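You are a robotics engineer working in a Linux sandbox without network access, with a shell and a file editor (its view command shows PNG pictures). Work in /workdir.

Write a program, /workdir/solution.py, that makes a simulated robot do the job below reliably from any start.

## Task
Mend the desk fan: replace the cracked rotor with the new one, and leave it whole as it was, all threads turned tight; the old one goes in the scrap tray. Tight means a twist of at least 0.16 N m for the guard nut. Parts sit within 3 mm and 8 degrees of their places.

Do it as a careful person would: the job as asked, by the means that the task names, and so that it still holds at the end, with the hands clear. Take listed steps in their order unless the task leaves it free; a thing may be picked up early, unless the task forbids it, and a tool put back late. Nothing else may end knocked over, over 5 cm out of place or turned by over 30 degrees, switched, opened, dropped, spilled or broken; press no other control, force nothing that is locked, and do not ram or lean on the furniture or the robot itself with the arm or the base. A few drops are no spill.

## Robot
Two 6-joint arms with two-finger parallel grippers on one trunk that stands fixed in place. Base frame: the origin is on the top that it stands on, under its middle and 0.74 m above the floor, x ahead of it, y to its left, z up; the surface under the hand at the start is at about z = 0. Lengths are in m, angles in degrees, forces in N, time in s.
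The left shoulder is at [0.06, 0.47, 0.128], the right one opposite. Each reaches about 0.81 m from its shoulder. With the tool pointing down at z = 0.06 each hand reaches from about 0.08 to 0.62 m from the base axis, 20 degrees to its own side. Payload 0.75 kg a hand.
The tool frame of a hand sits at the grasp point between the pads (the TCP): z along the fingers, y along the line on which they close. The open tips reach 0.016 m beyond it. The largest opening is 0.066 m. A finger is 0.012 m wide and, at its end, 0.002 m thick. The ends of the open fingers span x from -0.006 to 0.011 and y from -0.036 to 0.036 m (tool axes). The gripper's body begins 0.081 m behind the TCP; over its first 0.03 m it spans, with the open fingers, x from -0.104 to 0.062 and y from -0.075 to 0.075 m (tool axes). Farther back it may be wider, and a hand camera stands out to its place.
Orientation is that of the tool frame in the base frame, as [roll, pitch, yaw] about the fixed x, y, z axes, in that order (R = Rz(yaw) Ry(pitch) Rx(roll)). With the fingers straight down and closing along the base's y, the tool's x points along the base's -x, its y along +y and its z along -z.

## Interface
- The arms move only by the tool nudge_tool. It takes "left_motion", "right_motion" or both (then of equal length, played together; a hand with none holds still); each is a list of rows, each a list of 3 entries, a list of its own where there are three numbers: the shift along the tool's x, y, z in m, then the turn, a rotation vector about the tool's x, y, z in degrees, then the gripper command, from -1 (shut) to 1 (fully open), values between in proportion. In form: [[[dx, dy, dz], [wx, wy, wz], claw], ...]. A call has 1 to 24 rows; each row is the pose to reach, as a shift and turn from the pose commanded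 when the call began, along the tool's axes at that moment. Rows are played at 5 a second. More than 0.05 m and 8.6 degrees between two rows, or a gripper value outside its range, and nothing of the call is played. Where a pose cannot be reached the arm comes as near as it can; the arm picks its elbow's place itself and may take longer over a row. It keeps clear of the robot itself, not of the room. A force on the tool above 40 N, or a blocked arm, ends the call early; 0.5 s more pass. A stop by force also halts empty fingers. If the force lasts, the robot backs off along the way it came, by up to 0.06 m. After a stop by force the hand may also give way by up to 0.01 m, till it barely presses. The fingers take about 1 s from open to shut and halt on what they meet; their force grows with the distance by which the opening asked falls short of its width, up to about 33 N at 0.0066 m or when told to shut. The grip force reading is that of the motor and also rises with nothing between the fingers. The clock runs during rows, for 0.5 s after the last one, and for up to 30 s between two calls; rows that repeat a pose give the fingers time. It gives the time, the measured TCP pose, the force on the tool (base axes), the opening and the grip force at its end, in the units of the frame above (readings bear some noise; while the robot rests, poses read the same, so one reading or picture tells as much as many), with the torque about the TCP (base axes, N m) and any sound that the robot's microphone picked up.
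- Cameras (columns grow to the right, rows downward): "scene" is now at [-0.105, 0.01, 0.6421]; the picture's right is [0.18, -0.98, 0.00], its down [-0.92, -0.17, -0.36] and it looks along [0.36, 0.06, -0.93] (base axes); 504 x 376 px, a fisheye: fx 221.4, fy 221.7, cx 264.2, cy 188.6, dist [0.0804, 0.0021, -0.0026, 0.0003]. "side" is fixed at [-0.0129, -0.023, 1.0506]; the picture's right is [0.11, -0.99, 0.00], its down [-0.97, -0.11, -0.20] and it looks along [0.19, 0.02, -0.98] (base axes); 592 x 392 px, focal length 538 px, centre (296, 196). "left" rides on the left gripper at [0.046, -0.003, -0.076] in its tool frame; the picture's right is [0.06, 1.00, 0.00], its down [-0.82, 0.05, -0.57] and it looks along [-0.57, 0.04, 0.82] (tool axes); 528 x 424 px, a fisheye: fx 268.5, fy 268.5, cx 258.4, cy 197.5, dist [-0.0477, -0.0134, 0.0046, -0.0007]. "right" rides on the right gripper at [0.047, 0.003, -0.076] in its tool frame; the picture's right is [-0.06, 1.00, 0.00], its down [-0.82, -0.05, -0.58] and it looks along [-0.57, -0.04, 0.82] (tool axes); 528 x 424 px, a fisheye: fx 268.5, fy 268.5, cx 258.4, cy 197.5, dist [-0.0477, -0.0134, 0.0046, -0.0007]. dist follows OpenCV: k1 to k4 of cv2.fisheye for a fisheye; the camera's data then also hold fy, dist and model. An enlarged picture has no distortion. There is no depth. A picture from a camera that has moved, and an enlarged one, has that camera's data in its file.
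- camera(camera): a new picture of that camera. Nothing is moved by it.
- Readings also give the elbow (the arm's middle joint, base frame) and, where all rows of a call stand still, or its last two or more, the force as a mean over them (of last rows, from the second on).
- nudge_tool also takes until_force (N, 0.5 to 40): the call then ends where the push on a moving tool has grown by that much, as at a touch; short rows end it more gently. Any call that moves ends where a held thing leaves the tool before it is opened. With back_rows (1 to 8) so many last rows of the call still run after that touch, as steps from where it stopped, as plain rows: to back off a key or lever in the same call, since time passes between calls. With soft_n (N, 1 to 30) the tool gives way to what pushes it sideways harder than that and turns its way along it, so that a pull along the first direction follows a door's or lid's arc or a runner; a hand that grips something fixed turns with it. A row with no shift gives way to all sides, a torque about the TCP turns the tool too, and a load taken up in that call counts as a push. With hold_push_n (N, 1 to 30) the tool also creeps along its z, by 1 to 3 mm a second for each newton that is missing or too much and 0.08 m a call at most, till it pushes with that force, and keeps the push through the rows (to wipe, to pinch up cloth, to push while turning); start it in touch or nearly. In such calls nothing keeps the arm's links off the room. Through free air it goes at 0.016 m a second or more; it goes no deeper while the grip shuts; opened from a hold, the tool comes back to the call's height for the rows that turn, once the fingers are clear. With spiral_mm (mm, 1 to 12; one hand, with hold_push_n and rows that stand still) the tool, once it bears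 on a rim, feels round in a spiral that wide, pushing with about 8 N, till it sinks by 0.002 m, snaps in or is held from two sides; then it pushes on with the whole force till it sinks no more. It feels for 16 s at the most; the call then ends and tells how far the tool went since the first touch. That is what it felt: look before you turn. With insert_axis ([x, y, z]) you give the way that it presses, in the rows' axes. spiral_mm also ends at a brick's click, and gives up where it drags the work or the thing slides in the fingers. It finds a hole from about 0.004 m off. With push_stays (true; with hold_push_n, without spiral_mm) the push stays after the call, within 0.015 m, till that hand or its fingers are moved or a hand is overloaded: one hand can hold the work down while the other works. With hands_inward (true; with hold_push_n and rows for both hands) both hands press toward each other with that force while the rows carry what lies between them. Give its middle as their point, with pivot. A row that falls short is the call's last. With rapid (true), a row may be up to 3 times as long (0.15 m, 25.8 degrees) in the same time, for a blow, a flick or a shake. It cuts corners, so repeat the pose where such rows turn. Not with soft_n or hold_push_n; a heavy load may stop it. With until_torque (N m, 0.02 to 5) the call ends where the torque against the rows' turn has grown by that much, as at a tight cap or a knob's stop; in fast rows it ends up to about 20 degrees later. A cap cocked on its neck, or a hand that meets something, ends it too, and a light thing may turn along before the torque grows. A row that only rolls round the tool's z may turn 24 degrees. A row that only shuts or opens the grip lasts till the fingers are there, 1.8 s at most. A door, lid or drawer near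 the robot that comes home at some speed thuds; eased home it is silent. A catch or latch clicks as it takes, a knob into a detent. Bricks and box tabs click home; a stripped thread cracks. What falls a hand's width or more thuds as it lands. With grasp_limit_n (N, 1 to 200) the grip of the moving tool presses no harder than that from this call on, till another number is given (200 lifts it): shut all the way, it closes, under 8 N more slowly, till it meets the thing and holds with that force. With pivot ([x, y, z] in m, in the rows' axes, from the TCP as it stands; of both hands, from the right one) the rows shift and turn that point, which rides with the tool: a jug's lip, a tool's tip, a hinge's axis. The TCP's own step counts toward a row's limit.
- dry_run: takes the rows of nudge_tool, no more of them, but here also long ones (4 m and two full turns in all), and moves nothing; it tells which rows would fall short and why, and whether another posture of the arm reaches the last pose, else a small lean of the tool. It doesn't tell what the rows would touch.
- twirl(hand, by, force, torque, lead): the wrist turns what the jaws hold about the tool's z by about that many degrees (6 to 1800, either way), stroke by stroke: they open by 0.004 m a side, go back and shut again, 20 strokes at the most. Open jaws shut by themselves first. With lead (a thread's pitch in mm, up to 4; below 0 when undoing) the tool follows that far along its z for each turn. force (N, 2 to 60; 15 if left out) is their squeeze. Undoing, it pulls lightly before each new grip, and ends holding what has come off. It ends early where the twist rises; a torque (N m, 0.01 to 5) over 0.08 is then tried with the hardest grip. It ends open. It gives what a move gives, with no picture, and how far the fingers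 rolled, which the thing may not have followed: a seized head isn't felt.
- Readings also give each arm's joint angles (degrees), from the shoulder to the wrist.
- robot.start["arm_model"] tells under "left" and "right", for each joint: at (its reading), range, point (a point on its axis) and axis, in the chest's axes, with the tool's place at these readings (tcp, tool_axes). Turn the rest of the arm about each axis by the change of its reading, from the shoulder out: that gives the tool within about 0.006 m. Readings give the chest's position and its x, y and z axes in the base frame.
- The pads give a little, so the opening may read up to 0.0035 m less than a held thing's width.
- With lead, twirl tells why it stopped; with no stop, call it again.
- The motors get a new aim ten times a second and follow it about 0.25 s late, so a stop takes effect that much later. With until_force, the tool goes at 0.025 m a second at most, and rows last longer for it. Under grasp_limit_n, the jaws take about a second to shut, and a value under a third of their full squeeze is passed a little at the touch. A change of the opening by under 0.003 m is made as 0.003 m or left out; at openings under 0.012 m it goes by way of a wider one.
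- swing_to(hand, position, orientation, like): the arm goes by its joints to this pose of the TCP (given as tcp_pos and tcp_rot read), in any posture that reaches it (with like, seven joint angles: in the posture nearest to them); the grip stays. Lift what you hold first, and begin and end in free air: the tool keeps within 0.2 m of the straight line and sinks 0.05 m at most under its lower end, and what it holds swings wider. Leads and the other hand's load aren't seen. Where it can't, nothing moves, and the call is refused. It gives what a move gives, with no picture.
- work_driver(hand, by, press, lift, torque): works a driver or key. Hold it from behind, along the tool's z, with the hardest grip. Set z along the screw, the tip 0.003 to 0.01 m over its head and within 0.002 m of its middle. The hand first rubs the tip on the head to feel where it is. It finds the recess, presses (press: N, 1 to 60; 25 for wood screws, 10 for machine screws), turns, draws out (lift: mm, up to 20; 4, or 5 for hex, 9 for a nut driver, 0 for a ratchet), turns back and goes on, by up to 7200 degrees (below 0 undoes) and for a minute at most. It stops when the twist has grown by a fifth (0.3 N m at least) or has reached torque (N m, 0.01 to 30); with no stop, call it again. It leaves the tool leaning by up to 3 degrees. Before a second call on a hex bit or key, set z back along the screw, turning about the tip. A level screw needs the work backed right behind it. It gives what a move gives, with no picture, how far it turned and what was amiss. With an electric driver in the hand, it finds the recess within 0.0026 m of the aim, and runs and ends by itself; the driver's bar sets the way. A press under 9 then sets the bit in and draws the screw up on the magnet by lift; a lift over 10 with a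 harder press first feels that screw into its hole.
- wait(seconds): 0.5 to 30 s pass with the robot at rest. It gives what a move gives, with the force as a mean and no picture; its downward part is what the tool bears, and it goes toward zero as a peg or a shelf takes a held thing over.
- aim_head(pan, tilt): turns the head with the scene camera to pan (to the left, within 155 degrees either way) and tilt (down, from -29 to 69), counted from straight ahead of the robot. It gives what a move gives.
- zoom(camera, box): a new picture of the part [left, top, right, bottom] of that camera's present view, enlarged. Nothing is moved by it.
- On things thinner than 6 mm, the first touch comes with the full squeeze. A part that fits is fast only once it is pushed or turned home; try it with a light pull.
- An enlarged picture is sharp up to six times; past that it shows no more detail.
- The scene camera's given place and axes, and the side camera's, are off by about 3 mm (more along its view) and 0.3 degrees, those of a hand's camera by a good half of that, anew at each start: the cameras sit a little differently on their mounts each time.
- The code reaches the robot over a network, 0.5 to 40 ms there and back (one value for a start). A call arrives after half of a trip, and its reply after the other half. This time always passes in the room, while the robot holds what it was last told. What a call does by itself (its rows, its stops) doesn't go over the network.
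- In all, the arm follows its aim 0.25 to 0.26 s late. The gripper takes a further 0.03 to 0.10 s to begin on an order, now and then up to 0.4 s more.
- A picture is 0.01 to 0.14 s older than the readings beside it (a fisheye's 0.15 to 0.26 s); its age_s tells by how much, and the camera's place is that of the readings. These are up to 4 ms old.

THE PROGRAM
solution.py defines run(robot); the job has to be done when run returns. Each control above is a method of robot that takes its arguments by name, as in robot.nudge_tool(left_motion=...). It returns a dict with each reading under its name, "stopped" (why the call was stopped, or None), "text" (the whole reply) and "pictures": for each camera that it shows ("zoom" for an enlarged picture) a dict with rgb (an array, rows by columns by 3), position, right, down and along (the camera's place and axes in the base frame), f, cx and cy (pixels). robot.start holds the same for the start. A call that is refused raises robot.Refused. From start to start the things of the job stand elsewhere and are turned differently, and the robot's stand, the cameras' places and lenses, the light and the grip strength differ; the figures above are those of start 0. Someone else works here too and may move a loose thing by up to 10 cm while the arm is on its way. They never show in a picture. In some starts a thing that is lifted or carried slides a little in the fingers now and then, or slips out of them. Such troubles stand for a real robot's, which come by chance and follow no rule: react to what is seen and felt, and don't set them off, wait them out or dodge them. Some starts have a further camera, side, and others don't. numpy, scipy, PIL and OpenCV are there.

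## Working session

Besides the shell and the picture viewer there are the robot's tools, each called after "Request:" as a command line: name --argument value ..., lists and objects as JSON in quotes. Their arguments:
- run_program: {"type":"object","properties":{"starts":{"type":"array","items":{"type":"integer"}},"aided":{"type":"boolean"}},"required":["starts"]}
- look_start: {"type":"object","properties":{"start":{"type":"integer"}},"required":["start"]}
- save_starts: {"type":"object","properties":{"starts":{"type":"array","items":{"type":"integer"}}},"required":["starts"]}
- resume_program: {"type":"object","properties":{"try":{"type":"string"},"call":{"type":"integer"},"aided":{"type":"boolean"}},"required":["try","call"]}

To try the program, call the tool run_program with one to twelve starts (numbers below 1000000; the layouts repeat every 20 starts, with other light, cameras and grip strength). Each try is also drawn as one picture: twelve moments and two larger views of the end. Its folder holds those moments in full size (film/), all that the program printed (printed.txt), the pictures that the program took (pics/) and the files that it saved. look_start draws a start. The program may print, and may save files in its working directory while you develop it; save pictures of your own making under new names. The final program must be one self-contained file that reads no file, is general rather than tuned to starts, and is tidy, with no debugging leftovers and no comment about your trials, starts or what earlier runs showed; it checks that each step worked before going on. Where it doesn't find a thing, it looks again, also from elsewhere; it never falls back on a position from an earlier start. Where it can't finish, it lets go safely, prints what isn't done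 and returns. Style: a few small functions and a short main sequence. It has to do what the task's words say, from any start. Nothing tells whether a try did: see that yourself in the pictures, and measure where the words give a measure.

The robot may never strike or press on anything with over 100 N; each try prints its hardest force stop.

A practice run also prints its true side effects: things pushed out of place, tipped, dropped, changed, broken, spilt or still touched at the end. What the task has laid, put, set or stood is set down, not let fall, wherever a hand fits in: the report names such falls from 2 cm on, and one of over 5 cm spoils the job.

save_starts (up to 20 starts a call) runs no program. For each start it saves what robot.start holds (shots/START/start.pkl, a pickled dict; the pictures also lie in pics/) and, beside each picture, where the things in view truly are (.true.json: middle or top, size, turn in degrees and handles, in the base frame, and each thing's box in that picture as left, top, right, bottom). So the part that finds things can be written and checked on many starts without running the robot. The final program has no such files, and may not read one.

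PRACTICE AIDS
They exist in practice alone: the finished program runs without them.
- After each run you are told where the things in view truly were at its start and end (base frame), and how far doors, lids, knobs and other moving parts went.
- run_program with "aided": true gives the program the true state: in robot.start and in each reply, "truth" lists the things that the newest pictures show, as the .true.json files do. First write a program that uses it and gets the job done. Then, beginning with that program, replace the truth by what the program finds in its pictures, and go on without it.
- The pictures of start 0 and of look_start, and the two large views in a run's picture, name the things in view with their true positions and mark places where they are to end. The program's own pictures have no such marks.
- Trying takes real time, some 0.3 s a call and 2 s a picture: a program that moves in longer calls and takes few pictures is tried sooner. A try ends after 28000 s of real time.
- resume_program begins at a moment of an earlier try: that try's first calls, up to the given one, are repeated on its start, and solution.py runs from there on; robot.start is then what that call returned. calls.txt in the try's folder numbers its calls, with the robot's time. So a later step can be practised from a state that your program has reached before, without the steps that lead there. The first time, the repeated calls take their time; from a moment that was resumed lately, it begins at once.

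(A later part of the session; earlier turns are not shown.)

```bash
cd /workdir; wc -l src/*.py; cat src/1_geometry.py src/2_vision.py
```

```text
   80 src/1_geometry.py
  271 src/2_vision.py
  248 src/3_hand.py
   85 src/4_bench.py
  299 src/5_steps.py
  983 total
"""Mends a desk fan: nuts and guard off, cracked rotor to the scrap tray, new rotor on, guard and nuts back.

Poses are 4 x 4 matrices in the base frame; lengths are in m, angles in degrees. The fan's frame has its origin in
the top face of the seated guard and its x axis through the two studs. Parts are found by colour with the scene
camera and measured by fitting their outlines. The arms read a little off, so each hand measures a part again with
its own camera, close up, before it touches it.
"""
from collections import namedtuple

import cv2
import numpy as np
from numpy.linalg import inv, norm
from scipy.spatial.transform import Rotation


class Trouble(Exception):
    """A step did not work out."""


# ---------------------------------------------------------------- Poses

UP = np.array([0.0, 0.0, 1.0])


def turn(vector):
    return Rotation.from_rotvec(vector, degrees=True).as_matrix()


def turn_of(rotation):
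    return Rotation.from_matrix(rotation).as_rotvec(degrees=True)


def pose(position=(0, 0, 0), rotation=np.eye(3)):
    T = np.eye(4)
    T[:3, :3], T[:3, 3] = rotation, position
    return T


def spin(yaw):
    return pose(rotation=turn(UP * yaw))


def above(T, height):
    return pose(UP * height) @ T


def apply(T, points):
    return np.asarray(points) @ T[:3, :3].T + T[:3, 3]


def moved(T, step):
    return pose(T[:3, 3] + step[:3], turn(step[3:]) @ T[:3, :3])


def offset(T, start):
    """The shift and turn, in base axes, that lead from start to T."""
    return np.r_[T[:3, 3] - start[:3, 3], turn_of(T[:3, :3] @ start[:3, :3].T)]


def bearing(vector):
    return np.degrees(np.arctan2(vector[1], vector[0]))


def wrapped(angle, period=360):
    return (angle + period / 2) % period - period / 2


def apart(A, B):
    return norm(A[:2, 3] - B[:2, 3])


def tilt_of(T):
    return np.degrees(np.arccos(np.clip(T[2, 2], -1, 1)))


def hand_down(yaw, lean=0.0):
    """A tool that points down, with its camera opposite to yaw and leaning back to that side."""
    return spin(yaw) @ pose(rotation=turn([0, 180 - lean, 0]))


# ---------------------------------------------------------------- Pictures

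def is_mat(r, g, b):
    return (g > 1.2 * r) & (g > 40) & (b < 1.13 * g) & (b > 0.75 * g)


class View:
    """A picture with its camera, white-balanced on the mat; hand is the one that carries the camera."""

    def __init__(self, picture, hand=None, gain=None):
        self.eye = np.array(picture['position'])
        self.axes = np.array([picture['right'], picture['down'], picture['along']])
        self.focal = np.array([picture['f'], picture.get('fy', picture['f'])])
        self.centre = np.array([picture['cx'], picture['cy']])
        self.fisheye = picture['dist'] if picture.get('model') == 'fisheye' else None
        self.hand = hand
        if hand:
            self.tool, self.opening = hand.at, hand.opening
            self.eye = apply(hand.true_from_read, self.eye) + hand.at[:3, :3] @ hand.camera_error
            self.axes = self.axes @ hand.true_from_read[:3, :3].T
        rgb = picture['rgb'].astype(np.float32)
        if gain is None:
            mat = rgb[is_mat(*rgb.transpose(2, 0, 1))]
            gain = [105, 165, 160] / np.median(mat, 0) if len(mat) > 500 else np.ones(3)
        self.gain = gain
        self.rgb = (rgb * gain).astype(np.float32)
        self.size = np.array(rgb.shape[1::-1])

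    def bent(self, angle):
        return angle * np.polyval([*self.fisheye[::-1], 1], angle**2)

    def pixels(self, points):
        q = (np.asarray(points) - self.eye) @ self.axes.T
        if self.fisheye is None:
            return self.centre + self.focal * q[..., :2] / np.maximum(q[..., 2:], 1e-6)
        r = norm(q[..., :2], axis=-1, keepdims=True) + 1e-12
        return self.centre + self.focal * q[..., :2] / r * self.bent(np.arctan2(r, q[..., 2:]))

    def sample(self, pixels):
        uv = np.asarray(pixels, np.float32)
        return cv2.remap(self.rgb, uv[..., 0], uv[..., 1], cv2.INTER_LINEAR, borderMode=cv2.BORDER_REPLICATE)

    def shows(self, points):
        """Which points are in the picture and not behind the fingers."""
        uv = self.pixels(points)
        inside = np.all((uv > 4) & (uv < self.size - 5), -1)
        if not self.hand:
            return inside
        if self.fisheye is not None:
            inside &= norm(uv - self.centre, axis=-1) < 0.93 * self.focal[0]
        eye = apply(inv(self.tool), self.eye)
        ray = apply(inv(self.tool), points) - eye
        slope = ray / np.maximum(-ray[..., :1], 1e-6)
        front, back = eye + slope * (eye[0] - 0.006), eye + slope * (eye[0] + 0.009)
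        outside = np.maximum(np.abs(front[..., 1]) - self.opening / 2, 0)
        finger = (np.abs(back[..., 1]) > self.opening / 2 - 0.002) & (front[..., 2] < np.maximum(0.025 - 0.8 * outside, -0.005))
        return inside & ~finger & (front[..., 2] > -0.062)


CELL = 0.003
TABLE = np.stack(np.meshgrid(np.arange(-0.12, 0.68, CELL), np.arange(-0.56, 0.56, CELL), [0.0], indexing='ij'), -1)[:, :, 0]


def distances(point):
    return norm(TABLE[..., :2] - point[:2], axis=-1)


def plan_view(view, colour, level):
    """Where that colour is seen on a level plane, as a mask over TABLE."""
    points = TABLE + UP * level
    return (colour(*view.sample(view.pixels(points)).transpose(2, 0, 1)) & view.shows(points)).astype(np.uint8)


def patches(view, part):
    """The middles of the clearest patches that have the part's colour and about its size."""
    mask, width = plan_view(view, part.colour, part.level).astype(np.float32), part.size / CELL
    score = cv2.GaussianBlur(mask, (0, 0), width / 3) - cv2.GaussianBlur(mask, (0, 0), width / 1.5)
    peaks = (score == cv2.dilate(score, np.ones((int(width) | 1,) * 2))) & (score > 0.07)
    return TABLE[peaks][np.argsort(-score[peaks])[:6], :2]


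# ---------------------------------------------------------------- Outlines of the parts
# An outline is a table of edge points: position, tangent, outward direction and the colour step across the edge.

GREY, YELLOW, BLUE = np.array([0.6, 0, -1]) / 45, np.array([1, 0, -1]) / 80, np.array([0, -1, 1]) / 35
REDDISH, BRIGHT, DARK = np.array([1, 0, 0]) / 70, np.array([0.3, 0.3, 0.4]) / 50, np.array([0, -1, 0]) / 70
RED = np.array([1, -1, 0]) / 100
STUD = 0.09


def edge_table(points, tangents, outward, colour):
    return np.hstack([points, *(np.broadcast_to(c, points.shape) for c in (tangents, outward, colour))])


def circle(radius, z, colour, count, side=1):
    a = (np.arange(count) + 0.5) * 2 * np.pi / count
    outward = np.stack([np.cos(a), np.sin(a), 0 * a], 1)
    return edge_table(outward * radius + UP * z, np.cross(UP, outward), side * outward, colour)


def line(a, b, outward, colour, count):
    a, along = np.array(a), np.subtract(b, a)
    return edge_table(a + np.outer((np.arange(count) + 0.5) / count, along), along / norm(along), outward, colour)


def facing(edges, eye):
    return np.sum(edges[:, 6:9] * (eye - edges[:, :3]), 1) > 0


def slab(edges, thickness, eye, bevel=0.0):
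    """The silhouette of a plate with these top edges: of a side that faces the eye, the lower edge shows."""
    edges = edges.copy()
    edges[:, 2] -= np.where(facing(edges, eye), thickness - bevel, bevel)
    side = np.cross(edges[:, 3:6], eye - edges[:, :3])
    side *= np.sign(np.sum(side * edges[:, 6:9], 1, keepdims=True)) / norm(side, axis=1, keepdims=True)
    edges[:, :3] += bevel * (side - edges[:, 6:9])
    return edges


def lugs(z, colour):
    ends = [line((0.1022 * s, -0.01, z), (0.1022 * s, 0.01, z), (s, 0, 0), colour, 7) for s in (-1, 1)]
    sides = [line((0.081 * s, 0.0119 * t, z), (0.1 * s, 0.0119 * t, z), (0, t, 0), colour, 7) for s in (-1, 1) for t in (-1, 1)]
    return np.vstack(ends + sides)


def nut_edges(eye):
    return slab(circle(0.01305, 0.015, YELLOW, 48), 0.01, eye)


def guard_edges(eye):
    rim = circle(0.075, 0, GREY, 120)
    return slab(np.vstack([rim[np.abs(rim[:, 1]) > 0.016], circle(0.0704, 0, GREY, 100, -1), lugs(0, GREY)]), 0.004, eye)


def housing_edges(eye):
    rim, inner = circle(0.0753, -0.004, BLUE, 120), circle(0.0716, -0.004, BRIGHT, 100, -1)
    rim[facing(rim, eye), 9:] = BRIGHT
    return np.vstack([rim[np.abs(rim[:, 1]) > 0.016], inner[facing(inner, eye)], slab(lugs(-0.004, BLUE), 0.008, eye, 0.0015)])


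def blade_edges():
    """The three blades' borders, from knots of radius (mm), angle and height (mm)."""
    knots = np.array([(20, -27.6, 0.6), (34, -28.7, 0.6), (48, -27, 0.7), (61.5, -21.4, 0.9), (64.4, 12, 6),
                      (64.3, 43, 10.1), (57.3, 73.3, 13.8), (45, 62.5, 13.3), (33, 54.4, 13.3), (20, 48.2, 13)])
    borders = []
    for first, t in ((0, np.linspace(0.2, 0.85, 9)), (3, np.linspace(0.15, 0.97, 22)), (6, np.linspace(0.05, 0.75, 9))):
        curve = np.polyfit(np.linspace(0, 1, 4), knots[first:first + 4], 3)[::-1]
        r, a, z = np.polynomial.polynomial.polyval([t, t + 0.001], curve)
        for b in np.radians([a, a + 120, a + 240]):
            p, q = np.stack([r * np.cos(b), r * np.sin(b), z], -1) / 1000
            along = (q - p) / norm(q - p, axis=1, keepdims=True)
            borders.append(edge_table(p, along, np.cross(along, UP), REDDISH))
    return np.vstack(borders)


def tray_edges(eye):
    sides = [(turn(UP * a)[:, 0], turn(UP * a)[:, 1]) for a in (0, 90, 180, 270)]
    rim = [line(0.088 * n - 0.07 * t + 0.03 * UP, 0.088 * n + 0.07 * t + 0.03 * UP, n, RED, 20) for n, t in sides]
    return slab(np.vstack(rim), 0.03, eye)


BLADES = blade_edges()
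FINGERS = np.vstack([line(np.multiply(a, (1, s, 1)), np.multiply(b, (1, s, 1)), np.multiply(outward, (1, s, 1)), DARK, count)
                     for s in (-1, 1) for a, b, outward, count in (
                         ((-0.0013, 0.033, 0.0135), (-0.0111, 0.033, -0.043), (0, -1, 0), 14),
                         ((0.0, 0.033, 0.0163), (0.007, 0.033, 0.0163), (0, -1, 0), 5),
                         ((0.0096, 0.0352, 0.014), (0.017, 0.043, -0.016), (1, 0, 0), 12))])

# A part shows in a plan view as a patch of some colour, level and size, whose middle is within slack of its own.
# period is that of its symmetry (0 if round), rest the height of its origin when it stands on the mat, grip the
# height of the TCP over that origin, and width what the fingers read on it.
Part = namedtuple('Part', 'name edges colour level size slack period rest grip width', defaults=(0.0, 0.0, 0.0))
NUT = Part('nut', nut_edges, lambda r, g, b: (r > b + 55) & (g > b + 40) & (b < 0.6 * r),
           0.012, 0.026, 0.012, 0, 0.0, 0.0215, 0.0246)
GUARD = Part('guard', guard_edges, lambda r, g, b: (g < 140) & (g < r + 42) & (r < g + 15) & (b < g + 15),
             0.006, 0.15, 0.02, 180, 0.004, 0.020, 0.0344)
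NEW_ROTOR = Part('new rotor', lambda eye: BLADES, lambda r, g, b: (r > 165) & (np.abs(r - b) < 35),
                 0.01, 0.125, 0.02, 120, 0.0, 0.0335, 0.0324)
OLD_ROTOR = NEW_ROTOR._replace(name='cracked rotor', colour=lambda r, g, b: (r > b + 30) & (g > b + 15) & (b > 0.5 * r))
HOUSING = Part('fan', housing_edges, lambda r, g, b: (b > g + 15) | (g < r + 42) & (r < g + 35) & (b < 160),
               0.08, 0.17, 0.035, 180, 0.099)
COVERED_FAN = HOUSING._replace(edges=guard_edges)
TRAY = Part('scrap tray', tray_edges, lambda r, g, b: r > g + 50, 0.02, 0.2, 0.025, 90)


def behind(part, disc, radius):
    """The part without the edges that a disc hides; disc is its pose in the part's frame."""
    def edges(eye):
        table = part.edges(eye)
        a, b = apply(inv(disc), eye), apply(inv(disc), table[:, :3])
        crossing = a + (b - a) * a[2] / (a[2] - b[:, 2:])
        return table[(norm(crossing, axis=1) > radius) | (b[:, 2] > 0)]
    return part._replace(edges=edges)


def with_nut(part, x):
    """The part with a nut on the stud at x."""
    rest, stud = behind(part, pose((x, 0, 0.01)), 0.017), np.r_[x, np.zeros(11)]
    return part._replace(edges=lambda eye: np.vstack([rest.edges(eye), nut_edges(eye - stud[:3]) + stud]))


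# ---------------------------------------------------------------- Fitting outlines to a picture

def seen_edges(view, T, outline):
    """The visible edge points, with their pixels and their outward normals in the picture."""
    edges = outline(apply(inv(T), view.eye))
    edges = edges[view.shows(apply(T, edges[:, :3]))]
    uv, along, out = (view.pixels(apply(T, edges[:, :3] + 1e-4 * d)) for d in (0, edges[:, 3:6], edges[:, 6:9]))
    normals = (along - uv)[:, ::-1] * [1, -1] / (norm(along - uv, axis=1, keepdims=True) + 1e-12)
    return edges, uv, normals * np.sign(np.sum(normals * (out - uv), 1, keepdims=True))


def nearest_steps(view, uv, normals, colours, reach):
    """How far along each normal the expected colour step lies (px), and how strong it is."""
    steps = np.arange(-reach - 1.5, reach + 1.6, 0.5)
    across, along = uv[:, None] + normals[:, None] * steps[:, None], (normals[:, ::-1] * [1, -1])[:, None]
    profile = np.einsum('ijk,ik->ij', sum(view.sample(across + s * along) for s in (-1, 0, 1)) / 3, colours)
    drop, steps = profile[:, :-4] - profile[:, 4:], steps[2:-2]
    peak = (drop[:, 1:-1] >= drop[:, :-2]) & (drop[:, 1:-1] > drop[:, 2:])
    best = 1 + np.argmax(np.minimum(drop[:, 1:-1], 1.5) * peak * (1 - 0.4 * (steps[1:-1] / reach)**2), 1)
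    rows = np.arange(len(uv))
    a, b, c = (drop[rows, best + i] for i in (-1, 0, 1))
    return steps[best] + 0.25 * (a - c) / np.minimum(a - 2 * b + c, -1e-6), b * peak[rows, best - 1]


def refine(view, T, outline, spread, prior, reaches=(8, 6, 4, 3, 2, 2)):
    """The pose near T whose outline fits best, held to prior within spread, and which of its edge points fit."""
    trust = 1 / np.asarray(spread)**2
    for reach in reaches:
        edges, uv, normals = seen_edges(view, T, outline)
        if len(edges) < 12:
            return T, np.zeros(1)
        shift, strength = nearest_steps(view, uv, normals, edges[:, 9:], reach)
        J = np.stack([np.sum((view.pixels(apply(moved(T, step), edges[:, :3])) - uv) * normals, 1) / step.sum()
                      for step in np.diag([1e-4] * 3 + [0.05] * 3)], 1)
        x = np.zeros(6)
        for scale in np.geomspace(reach, max(0.5, reach / 4), 6):
            weight = np.clip(2 * strength - 0.3, 0, 1) / (1 + ((shift - J @ x) / scale)**2)**2
            x = np.linalg.solve(J.T * weight @ J + np.diag(trust), J.T * weight @ shift - trust * offset(T, prior))
        T = moved(T, x)
    DEBUG.update(uv=uv, n=normals, shift=shift, miss=shift - J @ x, strength=strength, edges=edges, sd=np.sqrt(np.diag(inv(J.T * weight @ J + np.diag(trust)))))  #DEV
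    return T, (np.abs(shift - J @ x) < 1) & (strength > 0.25)


def best_shift(view, T, outline, span):
    """The level shift of T, up to span, that lays its outline best on the picture: (score, pose)."""
    edges, _, normals = seen_edges(view, T, outline)
    if len(edges) < 12:
        return -1.0, T
    every = 1 + len(edges) // 120
    edges, normals = edges[::every], normals[::every]
    steps = np.linspace(-span, span, 1 + 2 * int(np.ceil(span * view.focal[0] / (3 * norm(T[:3, 3] - view.eye)))))
    shifts = np.stack(np.meshgrid(steps, steps, [0.0]), -1).reshape(-1, 3)
    uv = view.pixels(apply(T, edges[:, :3]) + shifts[:, None])
    contrast = np.einsum('ijk,jk->ij', view.sample(uv - 2 * normals) - view.sample(uv + 2 * normals), edges[:, 9:])
    scores = np.clip(contrast, -0.5, 1).sum(1) * every
    return scores.max(), pose(shifts[scores.argmax()]) @ T


def fit(view, part, guess, span, yaw_span=0, rise=0.006, tilt=3.0):
    """The part's pose within about span, yaw_span, rise and tilt of guess, and the quality of the fit (0 to 1)."""
    yaws = np.arange(-yaw_span, yaw_span + 1, 6) if part.period else [0]
    spread, fits = [span, span, rise] + ([tilt, tilt, 4] if part.period else [0.1] * 3), []
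    for z in np.linspace(-rise, rise, 3 if rise < 0.008 else 7):
        starts = sorted((best_shift(view, above(guess, z) @ spin(yaw), part.edges, span) for yaw in yaws), key=lambda s: -s[0])
        fits += [refine(view, T, part.edges, spread, pose(guess[:3, 3], T[:3, :3])) for _, T in starts[:2]]
    log_fit(view, part, guess, fits, spread)  #DEV
    T, fitting = max(fits, key=lambda found: found[1].sum())
    return T, fitting.mean()
```

```bash
cd /workdir; cat src/3_hand.py
```

```text
# ---------------------------------------------------------------- Arms

STIFFNESS = np.array([150, 150, 250, 50, 80, 13])  # of the joints, in N m a radian
OPEN, WRIST, ARM = 0.066, 0.2, 0.606  # the widest opening, TCP to wrist, and wrist to shoulder at full stretch
ALOFT, NEAREST = 0.19, 0.3  # the height and the least distance from the shoulder at which a hand travels
SAG, MOST_BIAS = np.array([0, 0, 0.004, 0, 0, 0]), np.array([0.007, 0.007, 0.007, 2, 2, 2])


def camera_pose(picture):
    axes = np.array([picture['right'], picture['down'], picture['along']]).T
    return pose(picture['position'], Rotation.from_matrix(axes).as_matrix())


def between(A, B, step=0.035):
    x = offset(B, A)
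    count = int(max(1, np.ceil(norm(x[:3]) / step), np.ceil(norm(x[3:]) / 8)))
    return [moved(A, x * i / count) for i in range(1, count + 1)]


def play(paths, **options):
    """Moves the hands along their paths, in step; False where the torque that was asked for stopped them."""
    hand = next(iter(paths))
    for i in range(0, len(paths[hand]), 24):
        rows = {h.side + '_motion': [h.row(T) for T in path[i:i + 24]] for h, path in paths.items()}
        reply = hand.robot.nudge_tool(**rows, **options)
        stopped = reply['stopped'] or 'out of reach' * ('out of reach' in reply['text'])
        for h in (hand, hand.other):
            h.read(reply)
            if 'force' in stopped or stopped and h in paths:
                h.aim = h.at
            elif h in paths:
                h.aim = paths[h][i:i + 24][-1]
        if 'torque' in stopped:
            return False
        if stopped:
            raise Trouble(stopped)
    return True


class Hand:
    """An arm with its gripper and camera. at is the tool's pose and aim the one commanded, both without the tilt
    by which the readings are off. load is the part that it holds, and held that part's pose in the tool frame."""

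    def __init__(self, robot, side):
        self.robot, self.side, self.other = robot, side, None
        self.model = robot.start['arm_model'][side]
        self.shoulder = np.add(self.model['point'][1], robot.start['chest position'])
        self.inward = -np.sign(self.shoulder[1])
        self.tilt, self.bias, self.claw = np.zeros(3), SAG, 1.0
        self.load, self.held = None, np.eye(4)
        self.read(robot.start)
        self.aim = self.at
        picture = robot.start['pictures'][side]
        self.mount = inv(camera_pose(picture)) @ self.at
        fingers, fitting = refine(View(picture), self.at, lambda eye: FINGERS, [0.003] * 3 + [0.05] * 3, self.at, (14, 10, 6, 4, 3, 2))
        self.camera_error = -(inv(self.at) @ fingers)[:3, 3] * (fitting.mean() > 0.6)
        log(side, 'camera error', f1(self.camera_error * 1000), 'q %.2f' % fitting.mean())  #DEV

    def read(self, reply):
        position, angles, torque, self.joints, self.opening = (
            reply[f'{self.side}_{key}'] for key in ('tcp_pos', 'tcp_rot', 'wrist_torque', 'joint angles', 'opening'))
        T = pose(position, Rotation.from_euler('xyz', angles, degrees=True).as_matrix())
        self.at, self.twist = self.as_read(T, -1), -T[:3, 2] @ torque
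        self.wound, self.heard = self.inward * self.joints[6], reply['text']
        self.force = np.array(reply[self.side + '_force'])  #DEV

    def row(self, T):
        step = inv(self.as_read(self.aim)) @ self.as_read(T)
        return [step[:3, 3].tolist(), turn_of(step[:3, :3]).tolist(), self.claw]

    def sync(self):
        """Parks, and commands that pose outright, since all rows count from the commanded one."""
        self.park()
        T = self.as_read(self.aim)
        angles = Rotation.from_matrix(T[:3, :3]).as_euler('xyz', degrees=True)
        self.read(self.robot.swing_to(hand=self.side, position=T[:3, 3].tolist(), orientation=angles.tolist(), like=self.joints))

    # Poses

    def heading(self, T):
        return bearing(T[:3, 3] - self.shoulder)

    def reach(self, T):
        return norm(T[:2, 3] - self.shoulder[:2])

    def as_read(self, T, sign=1):
        """A pose of the tool as the arm reads it; sign -1 leads back."""
        return moved(T, np.r_[0, 0, 0, sign * turn(UP * self.heading(T)) @ self.tilt])

    def set_tilt(self, tilt):
        aim, at, self.tilt = self.as_read(self.aim), self.as_read(self.at), tilt
        self.aim, self.at = self.as_read(aim, -1), self.as_read(at, -1)
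        log('  tilt', self.side, f1(self.tilt))  #DEV

    def level_by(self, T):
        """Learns the tilt of the readings from the measured pose of a level part; gives that pose without it."""
        seen = inv(self.at) @ T
        self.set_tilt(self.tilt + turn(-UP * self.heading(self.at)) @ np.degrees(np.cross(UP, T[:3, 2])))
        return self.at @ seen

    def facing(self, T, rolls=(0, 45, -45, 90, -90, 150, -150)):
        """The pose T of the load, turned about its own axis so that the wrist comes to stand at the first of these
        rolls that suits the arm."""
        poses = [T @ spin(self.heading(T) - roll - bearing(-(T @ inv(self.held))[:, 0])) for roll in rolls]
        return next((P for P in poses if self.at_ease(above(P @ inv(self.held), 0.025))), poses[0])

    def raised(self, T, degrees):
        """T swung up about the shoulder."""
        axis = np.cross(T[:3, 3] - self.shoulder, UP)
        return pose(self.shoulder, turn(axis * degrees / norm(axis))) @ pose(-self.shoulder) @ T

    def at_ease(self, T):
        """Whether the arm is neither stretched out at T nor folded back, where its elbow would meet the wall."""
        wrist = (apply(self.as_read(T), -WRIST * UP) - self.shoulder) / ARM
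        return norm(wrist) < 0.965 and np.degrees(np.arcsin(wrist[2] / norm(wrist)) + np.arccos(norm(wrist))) < 92

    def within_reach(self, T):
        """T, leaning toward the shoulder or away from it as far as the arm asks."""
        axis = np.cross(T[:3, 3] - self.shoulder, UP)
        leans = (moved(T, np.r_[0, 0, 0, axis * lean / norm(axis)]) for lean in sorted(range(-60, 60), key=abs))
        return next(filter(self.at_ease, leans), T)

    def pushing(self, T, force):
        """The command beyond T at which the soft joints push down with that force."""
        F, axes, points = np.eye(4), [], []
        for i in (0, 1, 3, 4, 5, 6):
            axes.append(F[:3, :3] @ self.model['axis'][i])
            points.append(apply(F, self.model['point'][i]))
            F = pose(points[-1], turn(axes[-1] * (self.joints[i] - self.model['at'][i]))) @ pose(-points[-1]) @ F
        levers = np.cross(axes, apply(F, self.model['tcp']) - np.array(points))
        give = -force * levers[:, 2] / STIFFNESS
        return moved(T, np.r_[give @ levers, np.degrees(give @ axes)])

    # Moves

    def follow(self, poses, step=0.035):
        """Goes straight from pose to pose, and comes to rest."""
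        play({self: [T for A, B in zip([self.aim] + poses, poses) for T in between(A, B, step)] + poses[-1:]})

    def travel(self, T):
        """Takes the load, or the empty tool, to T: up, round the shoulder and down."""
        T = self.within_reach(T @ inv(self.held))
        a, b = (np.r_[self.heading(P), max(self.reach(P), NEAREST), max(P[2, 3], ALOFT),
                      turn_of(hand_down(self.heading(P))[:3, :3].T @ P[:3, :3])] for P in (self.aim, T))
        count = int(np.ceil(max(abs(b[0] - a[0]) / 3.5 + norm(b[3:] - a[3:]) / 8, abs(b[1] - a[1]) / 0.03, 1)))
        self.follow([self.within_reach(pose((*self.shoulder[:2], z)) @ spin(heading) @ pose((reach, 0, 0)) @ hand_down(0)
                                       @ pose(rotation=turn(twist)))
                     for heading, reach, z, *twist in np.linspace(a, b, count + 1)] + [T])

    def lookout(self, heading, reach=NEAREST, lean=0):
        """Goes to a pose aloft; heading counts toward the other arm."""
        T = pose((*self.shoulder[:2], ALOFT)) @ spin(self.inward * heading) @ pose((reach, 0, 0)) @ hand_down(0, lean)
        if norm(T - self.aim) > 0.001:
            self.travel(T @ self.held)

    def park(self):
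        self.lookout(15)

    def settle(self, T, within=0.001):
        """Brings the load, or the empty tool, to T. It comes from above, so that the shoulder's play is always
        taken up the same way, and learns how far off the arm comes to rest."""
        T = self.within_reach(T @ inv(self.held))
        for _ in range(6):
            miss = offset(T, self.at)
            if norm(miss[:2]) < within and abs(miss[2]) < max(within, 0.002) and norm(miss[3:]) < 1.5:
                break
            arc = [self.raised(moved(T, self.bias), a) for a in (3.5, 2, 1, 0.5, 0.2, 0, 0)]
            play({self: between(self.aim, arc[0]) + arc})
            self.bias = SAG + np.clip(self.bias - SAG + 0.7 * offset(T, self.at), -MOST_BIAS, MOST_BIAS)
        log('  settle', _, f1(offset(T, self.at) * K6), 'bias', f1(self.bias * K6))  #DEV
        if norm(offset(T, self.at)[:3]) > within + 0.004:
            self.bias = SAG
            raise Trouble(f'the {self.side} hand is blocked')

    def touch_down(self, free=0.0):
        """Sinks through that much free air, then by small steps until the tool no longer follows."""
        if free:
            self.follow([above(self.aim, -free)], 0.003)
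        for _ in range(14):
            height = self.at[2, 3]
            self.follow([above(self.aim, -0.004)])
            log('    sink', f1([1000 * (height - self.at[2, 3])]), self.force)  #DEV
            if height - self.at[2, 3] < 0.0015:
                return
        raise Trouble(f'the {self.load.name} finds nothing to stand on')

    def lift(self, height):
        """Swings up from the shoulder until the tool has risen that far."""
        goal = self.at[2, 3] + height
        for _ in range(12):
            missing = goal - self.at[2, 3]
            if missing > 0:
                self.follow([self.raised(self.aim, np.degrees((missing + 0.003) / self.reach(self.at)))], 0.008)

    def relax(self):
        """Takes back whatever the tool presses with."""
        self.follow([moved(self.at, self.bias)], 0.01)

    def roll(self, degrees, rate=22, pitch=0.0, **options):
        count = int(np.ceil(abs(degrees) / rate)) or 1
        return play({self: [self.aim @ pose(UP * pitch * a / 360, turn(UP * a)) for a in np.linspace(0, degrees, count + 1)[1:]]}, **options)

    def spread(self, opening):
        self.claw = float(np.clip(2 * opening / OPEN - 1, -1, 1))
        play({self: [self.aim] * 2})

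    def shut(self, width):
        self.spread(0)
        if abs(self.opening - width) > 0.003:
            raise Trouble(f'the {self.side} fingers hold {self.opening:.4f} m, not {width} m')

    def release(self):
        """Opens the fingers and draws them back."""
        self.relax()
        self.load, self.held = None, np.eye(4)
        if self.claw == -1:
            self.spread(self.opening + 0.014)
        self.lift(0.004)
        self.follow([self.aim @ pose(-UP * 0.035)], 0.01)

    # Sight

    def look(self):
        picture = self.robot.camera(camera=self.side)['pictures'][self.side]
        read = camera_pose(picture) @ self.mount
        self.at = self.as_read(read, -1)
        self.true_from_read = self.at @ inv(read)
        return View(picture, self)

    def check_load(self):
        """Measures anew how the load sits in the fingers; gives the picture."""
        view = self.look()
        if self.load:
            T, quality = fit(view, self.load, self.at @ self.held, 0.008, 6, 0.005, 6)
            if quality < 0.55:
                raise Trouble(f'the {self.load.name} has slipped')
            self.held = inv(self.at) @ T
        return view

    def measure(self, part, guess, span=0.006, yaw_span=0, rise=0.004, tilt=1.0):
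        """The pose of a part that lies near guess, as this arm finds it."""
        view = self.check_load()
        if self.load:
            part = behind(part, inv(guess) @ self.at @ self.held @ pose(UP * 0.009), self.load.size / 2 + 0.004)
        T, quality = fit(view, part, guess, span, yaw_span, rise, tilt)
        if quality < 0.55:
            raise Trouble(f'the {part.name} is not where it was')
        return T
```

```bash
cd /workdir; cat src/4_bench.py src/5_steps.py
```

```text
# ---------------------------------------------------------------- The bench as a whole

NUT_ROOM, GUARD_ROOM = 0.06, 0.11


class Bench:
    """The two hands, where the things were last seen, and how far the work has got."""

    def __init__(self, robot):
        self.robot = robot
        self.hands = self.left, self.right = Hand(robot, 'left'), Hand(robot, 'right')
        self.left.other, self.right.other = self.right, self.left
        self.fan, self.seen = None, {}
        self.on_fan = {'guard', 'cracked rotor', -STUD, STUD}
        self.undone = {-STUD: 0, STUD: 0}

    def outline(self):
        """The fan as it looks now."""
        part = COVERED_FAN if 'guard' in self.on_fan else HOUSING
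        for x in self.on_fan & {-STUD, STUD}:
            part = with_nut(part, x)
        return part

    def nearer_hand(self, T):
        return min(self.hands, key=lambda hand: hand.reach(T))

    def scene(self, pan=0, tilt=62):
        self.robot.aim_head(pan=pan, tilt=tilt)
        return View(self.robot.camera(camera='scene')['pictures']['scene'])

    def views(self):
        """Ever more pictures of the bench: from the head, then from the free hands."""
        for pan in (0, -35, 35):
            yield self.scene(pan)
        for hand in self.hands:
            if not hand.load:
                for heading, reach in ((30, 0.33), (60, 0.33), (55, 0.45), (85, 0.34)):
                    hand.lookout(heading, reach, 10)
                    yield hand.look()
                hand.park()

    def enlarged(self, view, T, radius):
        half = int(np.clip(view.focal[0] * radius / norm(T[:3, 3] - view.eye), 44, 150))
        u, v = np.clip(view.pixels(T[:3, 3]), half, view.size - half).astype(int).tolist()
        reply = self.robot.zoom(camera=view.hand.side if view.hand else 'scene', box=[u - half, v - half, u + half, v + half])
        return View(reply['pictures']['zoom'], view.hand, view.gain)

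    def find(self, part, near=None):
        """The pose of a part on the bench; of several, the one nearest to near."""
        for view in self.views():
            guesses = [pose((*xy, part.rest)) @ spin(-90) for xy in patches(view, part)]
            if near is not None:
                guesses = sorted([near] + guesses, key=lambda T: apart(T, near))
            for guess in guesses:
                if view.shows(apply(guess, circle(part.size / 2, 0, DARK, 20)[:, :3])).mean() < 0.9:
                    continue
                span = part.slack
                T, quality = fit(self.enlarged(view, guess, 0.11 + span), part, guess, span, part.period // 2, 0.004, 1)
                if quality > 0.55:
                    if view.hand:
                        view.hand.park()
                    return pose((*T[:2, 3], part.rest)) @ spin(bearing(T[:, 0]))
        raise Trouble(f'the {part.name} is not to be seen')

    def find_fan(self):
        fan = self.find(self.outline(), self.fan)
        along = [0, -1, 0, 0] if self.fan is None else self.fan[:, 0]
        self.fan = fan if fan[:, 0] @ along > 0 else fan @ spin(180)

    def free_spot(self, hand, radius):
        """A pose on the mat with that much room round it, handy for the hand and well clear of tall things. A spot
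        for a nut leaves room for the guard."""
        mat = cv2.morphologyEx(plan_view(self.scene(), is_mat, 0), cv2.MORPH_CLOSE, np.ones((3, 3)))
        to_things, to_back = (cv2.distanceTransform(np.ascontiguousarray(m), cv2.DIST_L2, 5) * CELL
                              for m in (mat, np.maximum.accumulate(mat[::-1])[::-1]))
        to_fan, to_pole = distances(self.fan[:, 3]), distances(np.zeros(2))
        for hand, radius in ((self.nearer_hand(self.fan), GUARD_ROOM), (hand, radius))[radius == GUARD_ROOM:]:
            reach = distances(hand.shoulder)
            margin = np.min([to_things - radius, to_back - 0.15, to_fan - 0.215, to_pole - 0.18, reach - 0.28, 0.5 - reach], 0)
            best = np.unravel_index(np.argmax(np.minimum(margin, 0.01) - 0.02 * (to_pole + to_fan)), margin.shape)
            to_things = np.minimum(to_things, distances(TABLE[best]) - radius + 0.02)
            log('  spot', f1(TABLE[best] * 1000), 'margin %.3f' % margin[best])  #DEV
        if margin[best] < -0.025:
            raise Trouble('there is no room on the mat')
        return pose(TABLE[best])
# ---------------------------------------------------------------- Handling

PITCH, THREAD = 0.001, 2180  # of the studs: m a turn, and degrees from free to tight
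TIGHT = 0.27  # the twist to read on a nut: 0.16 N m, the wrist's friction and a margin
SEAT = pose(UP * -0.034)  # the rotor's pose in the fan's frame


def close_in(hand, part, T, goal, heights):
    """Brings the load, or the empty tool, down by these heights over goal, which is given in the part's frame.
    Gives the part's pose as measured on the way."""
    hand.travel(above(T @ goal, heights[0]))
    T = hand.measure(part, T, 0.025, 12, 0.012, 4)
    if part.period:
        T = hand.level_by(T)
    for height in heights[1:]:
        hand.settle(above(T @ goal, height), 0.0007 + height / 20)
        T = hand.measure(part, T)
    return T


def grasp_of(part, lean=0):
    """The tool's pose on a part, in that part's frame."""
    return pose(UP * (part.grip - 0.016)) @ hand_down(90, lean) @ pose((-0.002, 0, -0.016))


def take(hand, part, T, grasp):
    hand.settle(T @ grasp)
    hand.shut(part.width)
    hand.load, hand.held = part, inv(hand.at) @ T


def pick_up(hand, part, T, lean=0):
    askew = hand.heading(T) - bearing(T[:, 1])
    rest = wrapped(askew, part.period or 1)
    hand.refuge = T = T @ spin(askew - rest)
    grasp = spin(0 if part is GUARD else rest) @ grasp_of(part, lean)
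    hand.spread(part.width + 0.022)
    take(hand, part, close_in(hand, part, T, grasp, (0.06, 0.02)), grasp)
    hand.lift(0.02)
    hand.check_load()


def set_down(hand, spot):
    T = hand.facing(spot)
    hand.travel(above(T, 0.05))
    hand.settle(above(T, 0.022), 0.004)
    hand.touch_down()
    log('  down', f1(offset(hand.at @ hand.held, T) * K6), hand.force)  #DEV
    hand.release()
    watch(hand, True)  #DEV
    hand.park()


def clear_away(hand):
    """Stands whatever the hand still holds at its refuge, and parks the hand."""
    if hand.load and hand.opening > hand.load.width - 0.004:
        hand.relax()
        hand.lift(0.03)
        set_down(hand, hand.refuge)
    else:
        hand.release()
        hand.sync()


def misfit(hand, part, fan, goal):
    """How far the load is from goal in the fan's frame: aside, above and tilted."""
    T = inv(hand.measure(part, fan) @ goal) @ hand.at @ hand.held
    log('  misfit', f1(offset(T, np.eye(4)) * K6), hand.force)  #DEV
    return norm(T[:2, 3]), T[2, 3], tilt_of(T)


def comes_off(hand, part, fan):
    """Pulls lightly on the nut in the hand; whether the fan stays behind."""
    fan, start, aim = hand.measure(part, fan, 0.012, 12), hand.at, hand.aim
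    hand.lift(0.006)
    before, after = (inv(fan) @ start)[2, 3], (inv(hand.measure(part, above(fan, 0.003), tilt=3)) @ hand.at)[2, 3]
    log('  gap', f1([before * 1000, after * 1000]), 'rise', f1([1000 * (hand.at[2, 3] - start[2, 3])]), hand.force)  #DEV
    watch(hand, True)  #DEV
    if after - before > 0.65 * (hand.at[2, 3] - start[2, 3]):
        return True
    hand.follow([aim], 0.005)
    return False


def stroke(hand, degrees, rate=22, **options):
    """Takes the nut anew, with the wrist wound back, and turns it; above 0 does it up. Gives the turn made."""
    if hand.claw == -1:
        hand.spread(NUT.width + 0.013)
    hand.roll(-degrees / 2 - hand.wound)
    hand.shut(NUT.width)
    start = hand.wound
    hand.roll(degrees, rate, PITCH, **options)
    log('  stroke', degrees, 'j7', hand.wound, 'twist %.2f' % hand.twist, f1(hand.at[:3, 3] * 1000), hand.opening, hand.force)  #DEV
    watch(hand)  #DEV
    return hand.wound - start


def tighten(hand):
    """Turns on by small steps; whether the twist has come up to TIGHT."""
    for _ in range(15):
        hand.roll(2)
        log('  tighten', hand.wound, 'twist %.2f' % hand.twist, hand.opening)  #DEV
        if hand.twist > TIGHT:
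            return True
    return False


# ---------------------------------------------------------------- The steps

def remove_nut(bench, x):
    hand = bench.right if x > 0 else bench.left
    if x in bench.on_fan:
        hand.refuge = bench.seen[x] = bench.free_spot(hand, NUT_ROOM)
        grasp = pose((x, 0, NUT.grip)) @ hand_down(90)
        hand.spread(NUT.width + 0.02)
        fan = close_in(hand, bench.outline(), bench.fan, grasp, (0.06, 0.025, 0.0))
        hand.settle(fan @ grasp)
        while bench.undone[x] < THREAD - 220:
            bench.undone[x] -= stroke(hand, -min(285, THREAD - 185 - bench.undone[x]))
        stroke(hand, -336)
        hand.load, hand.held = NUT, inv(hand.at) @ fan @ pose((x, 0, 0.006))
        bench.on_fan.remove(x)
        if not comes_off(hand, bench.outline(), fan):
            hand.load = None
            bench.on_fan.add(x)
            raise Trouble('the nut is still on its thread')
        hand.lift(0.02)
        set_down(hand, hand.refuge)
    bench.seen[x] = bench.find(NUT, bench.seen[x])


def remove_guard(bench):
    hand = bench.nearer_hand(bench.fan)
    if 'guard' in bench.on_fan:
        hand.refuge = bench.seen['guard'] = above(bench.free_spot(hand, GUARD_ROOM), GUARD.rest)
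        grasp = grasp_of(GUARD)
        hand.spread(GUARD.width + 0.022)
        take(hand, GUARD, close_in(hand, COVERED_FAN, bench.fan, grasp, (0.06, 0.02)), grasp)
        bench.on_fan.remove('guard')
        hand.lift(0.03)
        set_down(hand, hand.refuge)
    bench.seen['guard'] = bench.find(GUARD, bench.seen['guard'])


def pull_rotor(bench):
    """The right hand pinches the housing's wall and bears down while the left draws the rotor off its shaft."""
    holder, puller = bench.right, bench.left
    side = spin(-60 if bearing(bench.fan[:, 0]) > -125 else 30)
    wall = side @ pose((0.0725, -0.009, -0.019)) @ hand_down(90, -40) @ pose((0, 0, -0.016))
    holder.spread(OPEN)
    fan = close_in(holder, HOUSING, bench.fan, wall, (0.06, 0.03))
    holder.spread(0.016)
    holder.settle(fan @ wall, 0.0015)
    holder.shut(0.004)
    watch(holder, True)  #DEV
    hub = SEAT @ side @ spin(-32) @ grasp_of(OLD_ROTOR, 25)
    puller.spread(OLD_ROTOR.width + 0.02)
    fan = close_in(puller, HOUSING, bench.fan, hub, (0.07, 0.03))
    rotor = puller.measure(OLD_ROTOR, fan @ SEAT, 0.002, 60, 0.001, 0.5)
    puller.settle(fan @ hub)
    puller.shut(OLD_ROTOR.width)
    start, hold, pull = puller.at, holder.aim, puller.aim
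    for force in range(8, 50, 3):
        play({holder: [holder.pushing(hold, min(force + 4, 17))] * 2, puller: [puller.pushing(pull, -force)] * 2})
        log('  pull', force, f1(offset(puller.at, start) * K6), puller.force, '|', f1(offset(holder.at, hold) * K6), holder.force)  #DEV
        if 'pop' in puller.heard or (puller.at - start)[2, 3] - (holder.at - hold)[2, 3] > 0.008:
            break
    else:
        raise Trouble('the rotor does not come off')
    puller.load, puller.held = OLD_ROTOR, inv(start) @ rotor
    bench.on_fan.remove('cracked rotor')
    puller.follow([above(pull, 0.03)], 0.01)
    log('  popped', f1(offset(puller.at, start) * K6), puller.force)  #DEV
    holder.release()
    holder.follow([holder.aim @ pose(-UP * 0.04)])
    puller.lift(start[2, 3] + 0.045 - puller.at[2, 3])
    puller.park()
    holder.park()


def scrap_rotor(bench):
    hand = bench.left
    hand.refuge = above(bench.find(TRAY), 0.004)
    if 'cracked rotor' in bench.on_fan:
        pull_rotor(bench)
    elif apart(bench.find(OLD_ROTOR), hand.refuge) > 0.03:
        pick_up(hand, OLD_ROTOR, bench.find(OLD_ROTOR))
    else:
        return
    set_down(hand, above(bench.find(TRAY), 0.004))
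    if apart(bench.find(OLD_ROTOR, hand.refuge), bench.find(TRAY)) > 0.03:
        raise Trouble('the cracked rotor is not in the tray')


def fit_rotor(bench):
    hand = bench.right
    pick_up(hand, NEW_ROTOR, bench.find(NEW_ROTOR), np.clip(150 * (hand.reach(bench.fan) - 0.5), 0, 20))
    seat = inv(bench.fan) @ hand.facing(bench.fan @ SEAT)
    fan = close_in(hand, HOUSING, bench.fan, seat, (0.075, 0.04, 0.026))
    hand.settle(above(fan @ seat, 0.023), 0.0006)
    misfit(hand, HOUSING, fan, seat)  #DEV
    hand.touch_down()
    if misfit(hand, HOUSING, fan, seat)[1] > 0.012:
        raise Trouble('the rotor has missed the shaft')
    start = hand.aim
    for force in range(3, 30, 3):
        hand.follow([hand.pushing(start, force)], 0.004)
        log('  press', force, f1(offset(hand.at @ hand.held, fan @ seat) * K6), hand.force)  #DEV
        if 'snap' in hand.heard:
            break
    misfit(hand, HOUSING, fan, seat)
    rotor = hand.at @ hand.held
    hand.release()
    view = hand.look()  #DEV
    log('  rel', f1(offset(inv(fit(view, HOUSING, fan, 0.006, 0, 0.004, 1)[0]) @ fit(view, NEW_ROTOR, rotor, 0.006, 12, 0.004, 1)[0], seat) * K6))  #DEV


def fit_guard(bench):
    hand = bench.nearer_hand(bench.fan)
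    hand.spread(OPEN)
    fan = close_in(hand, HOUSING, bench.fan, grasp_of(GUARD), (0.06, 0.02))
    tilt = hand.tilt
    hand.park()
    pick_up(hand, GUARD, bench.find(GUARD, bench.seen['guard']))
    hand.set_tilt(tilt)
    hand.travel(above(fan, 0.05))
    for height in (0.03, 0.015, 0.015):
        view = hand.check_load()
        fit(view, HOUSING, fan, 0.006, 0, 0.002, 1)  #DEV
        hand.settle(above(fan, height), 0.0005 + height / 100)
    fit(hand.check_load(), HOUSING, fan, 0.006, 0, 0.002, 1)  #DEV
    hand.touch_down()
    hand.check_load()
    log('  rel', f1(offset(hand.at @ hand.held, fan) * K6), hand.force)  #DEV
    hand.release()
    bench.on_fan.add('guard')
    log('  rel', f1(offset(hand.measure(GUARD, fan), fan) * K6))  #DEV


def start_nut(bench, hand, x):
    """Sets the nut on its stud and gives it its first turn."""
    pick_up(hand, NUT, bench.find(NUT, bench.seen[x]))
    stud = pose((x, 0, 0.006))
    across = hand.heading(bench.fan @ stud) - bearing(bench.fan[:, 1])
    fan = close_in(hand, bench.outline(), bench.fan, inv(bench.fan) @ hand.facing(bench.fan @ stud, [across]), (0.06, 0.03, 0.015))
    stud = inv(fan) @ hand.facing(fan @ stud, [-166])
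    hand.roll(-166 - hand.wound)
    for height in (0.015, 0.007):
        hand.settle(above(fan @ stud, height), 0.0006)
        fan = hand.measure(bench.outline(), fan, rise=0.0005, tilt=0.3)
    hand.settle(above(fan @ stud, 0.006), 0.0005)
    hand.touch_down()
    hand.follow([hand.pushing(hand.aim, 2)], 0.003)
    misfit(hand, bench.outline(), fan, stud)
    watch(hand, True)  #DEV
    hand.roll(166 - hand.wound, 10, PITCH)
    if comes_off(hand, bench.outline(), fan):
        raise Trouble('the nut has missed its thread')
    hand.relax()
    hand.load, hand.held = None, np.eye(4)
    bench.on_fan.add(x)
    bench.undone[x] = THREAD - 332
    return fan


def fit_nut(bench, x):
    hand = bench.right if x > 0 else bench.left
    fan = start_nut(bench, hand, x)
    while bench.undone[x] > -500:
        turned = stroke(hand, 280, 12, until_torque=0.14)
        bench.undone[x] -= turned
        if turned < 270 and tighten(hand):
            break
    log('  undone', bench.undone[x])  #DEV
    hand.release()
    hand.measure(bench.outline(), fan, 0.015, 12)


STEPS = (('taking the right nut off', remove_nut, STUD), ('taking the left nut off', remove_nut, -STUD),
         ('taking the guard off', remove_guard), ('scrapping the cracked rotor', scrap_rotor),
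         ('fitting the new rotor', fit_rotor), ('fitting the guard', fit_guard),
         ('doing up the right nut', fit_nut, STUD), ('doing up the left nut', fit_nut, -STUD))


def run(robot):
    bench = Bench(robot)
    first = restore(bench)  #DEV
    for hand in bench.hands:
        if first: break  #DEV
        hand.sync()
    for done, (name, step, *details) in enumerate(STEPS):
        if done < first: continue  #DEV
        snapshot(bench, done, name)  #DEV
        for hand in bench.hands:
            hand.park()
        bench.find_fan()
        step(bench, *details)
    for hand in bench.hands:
        hand.park()
```

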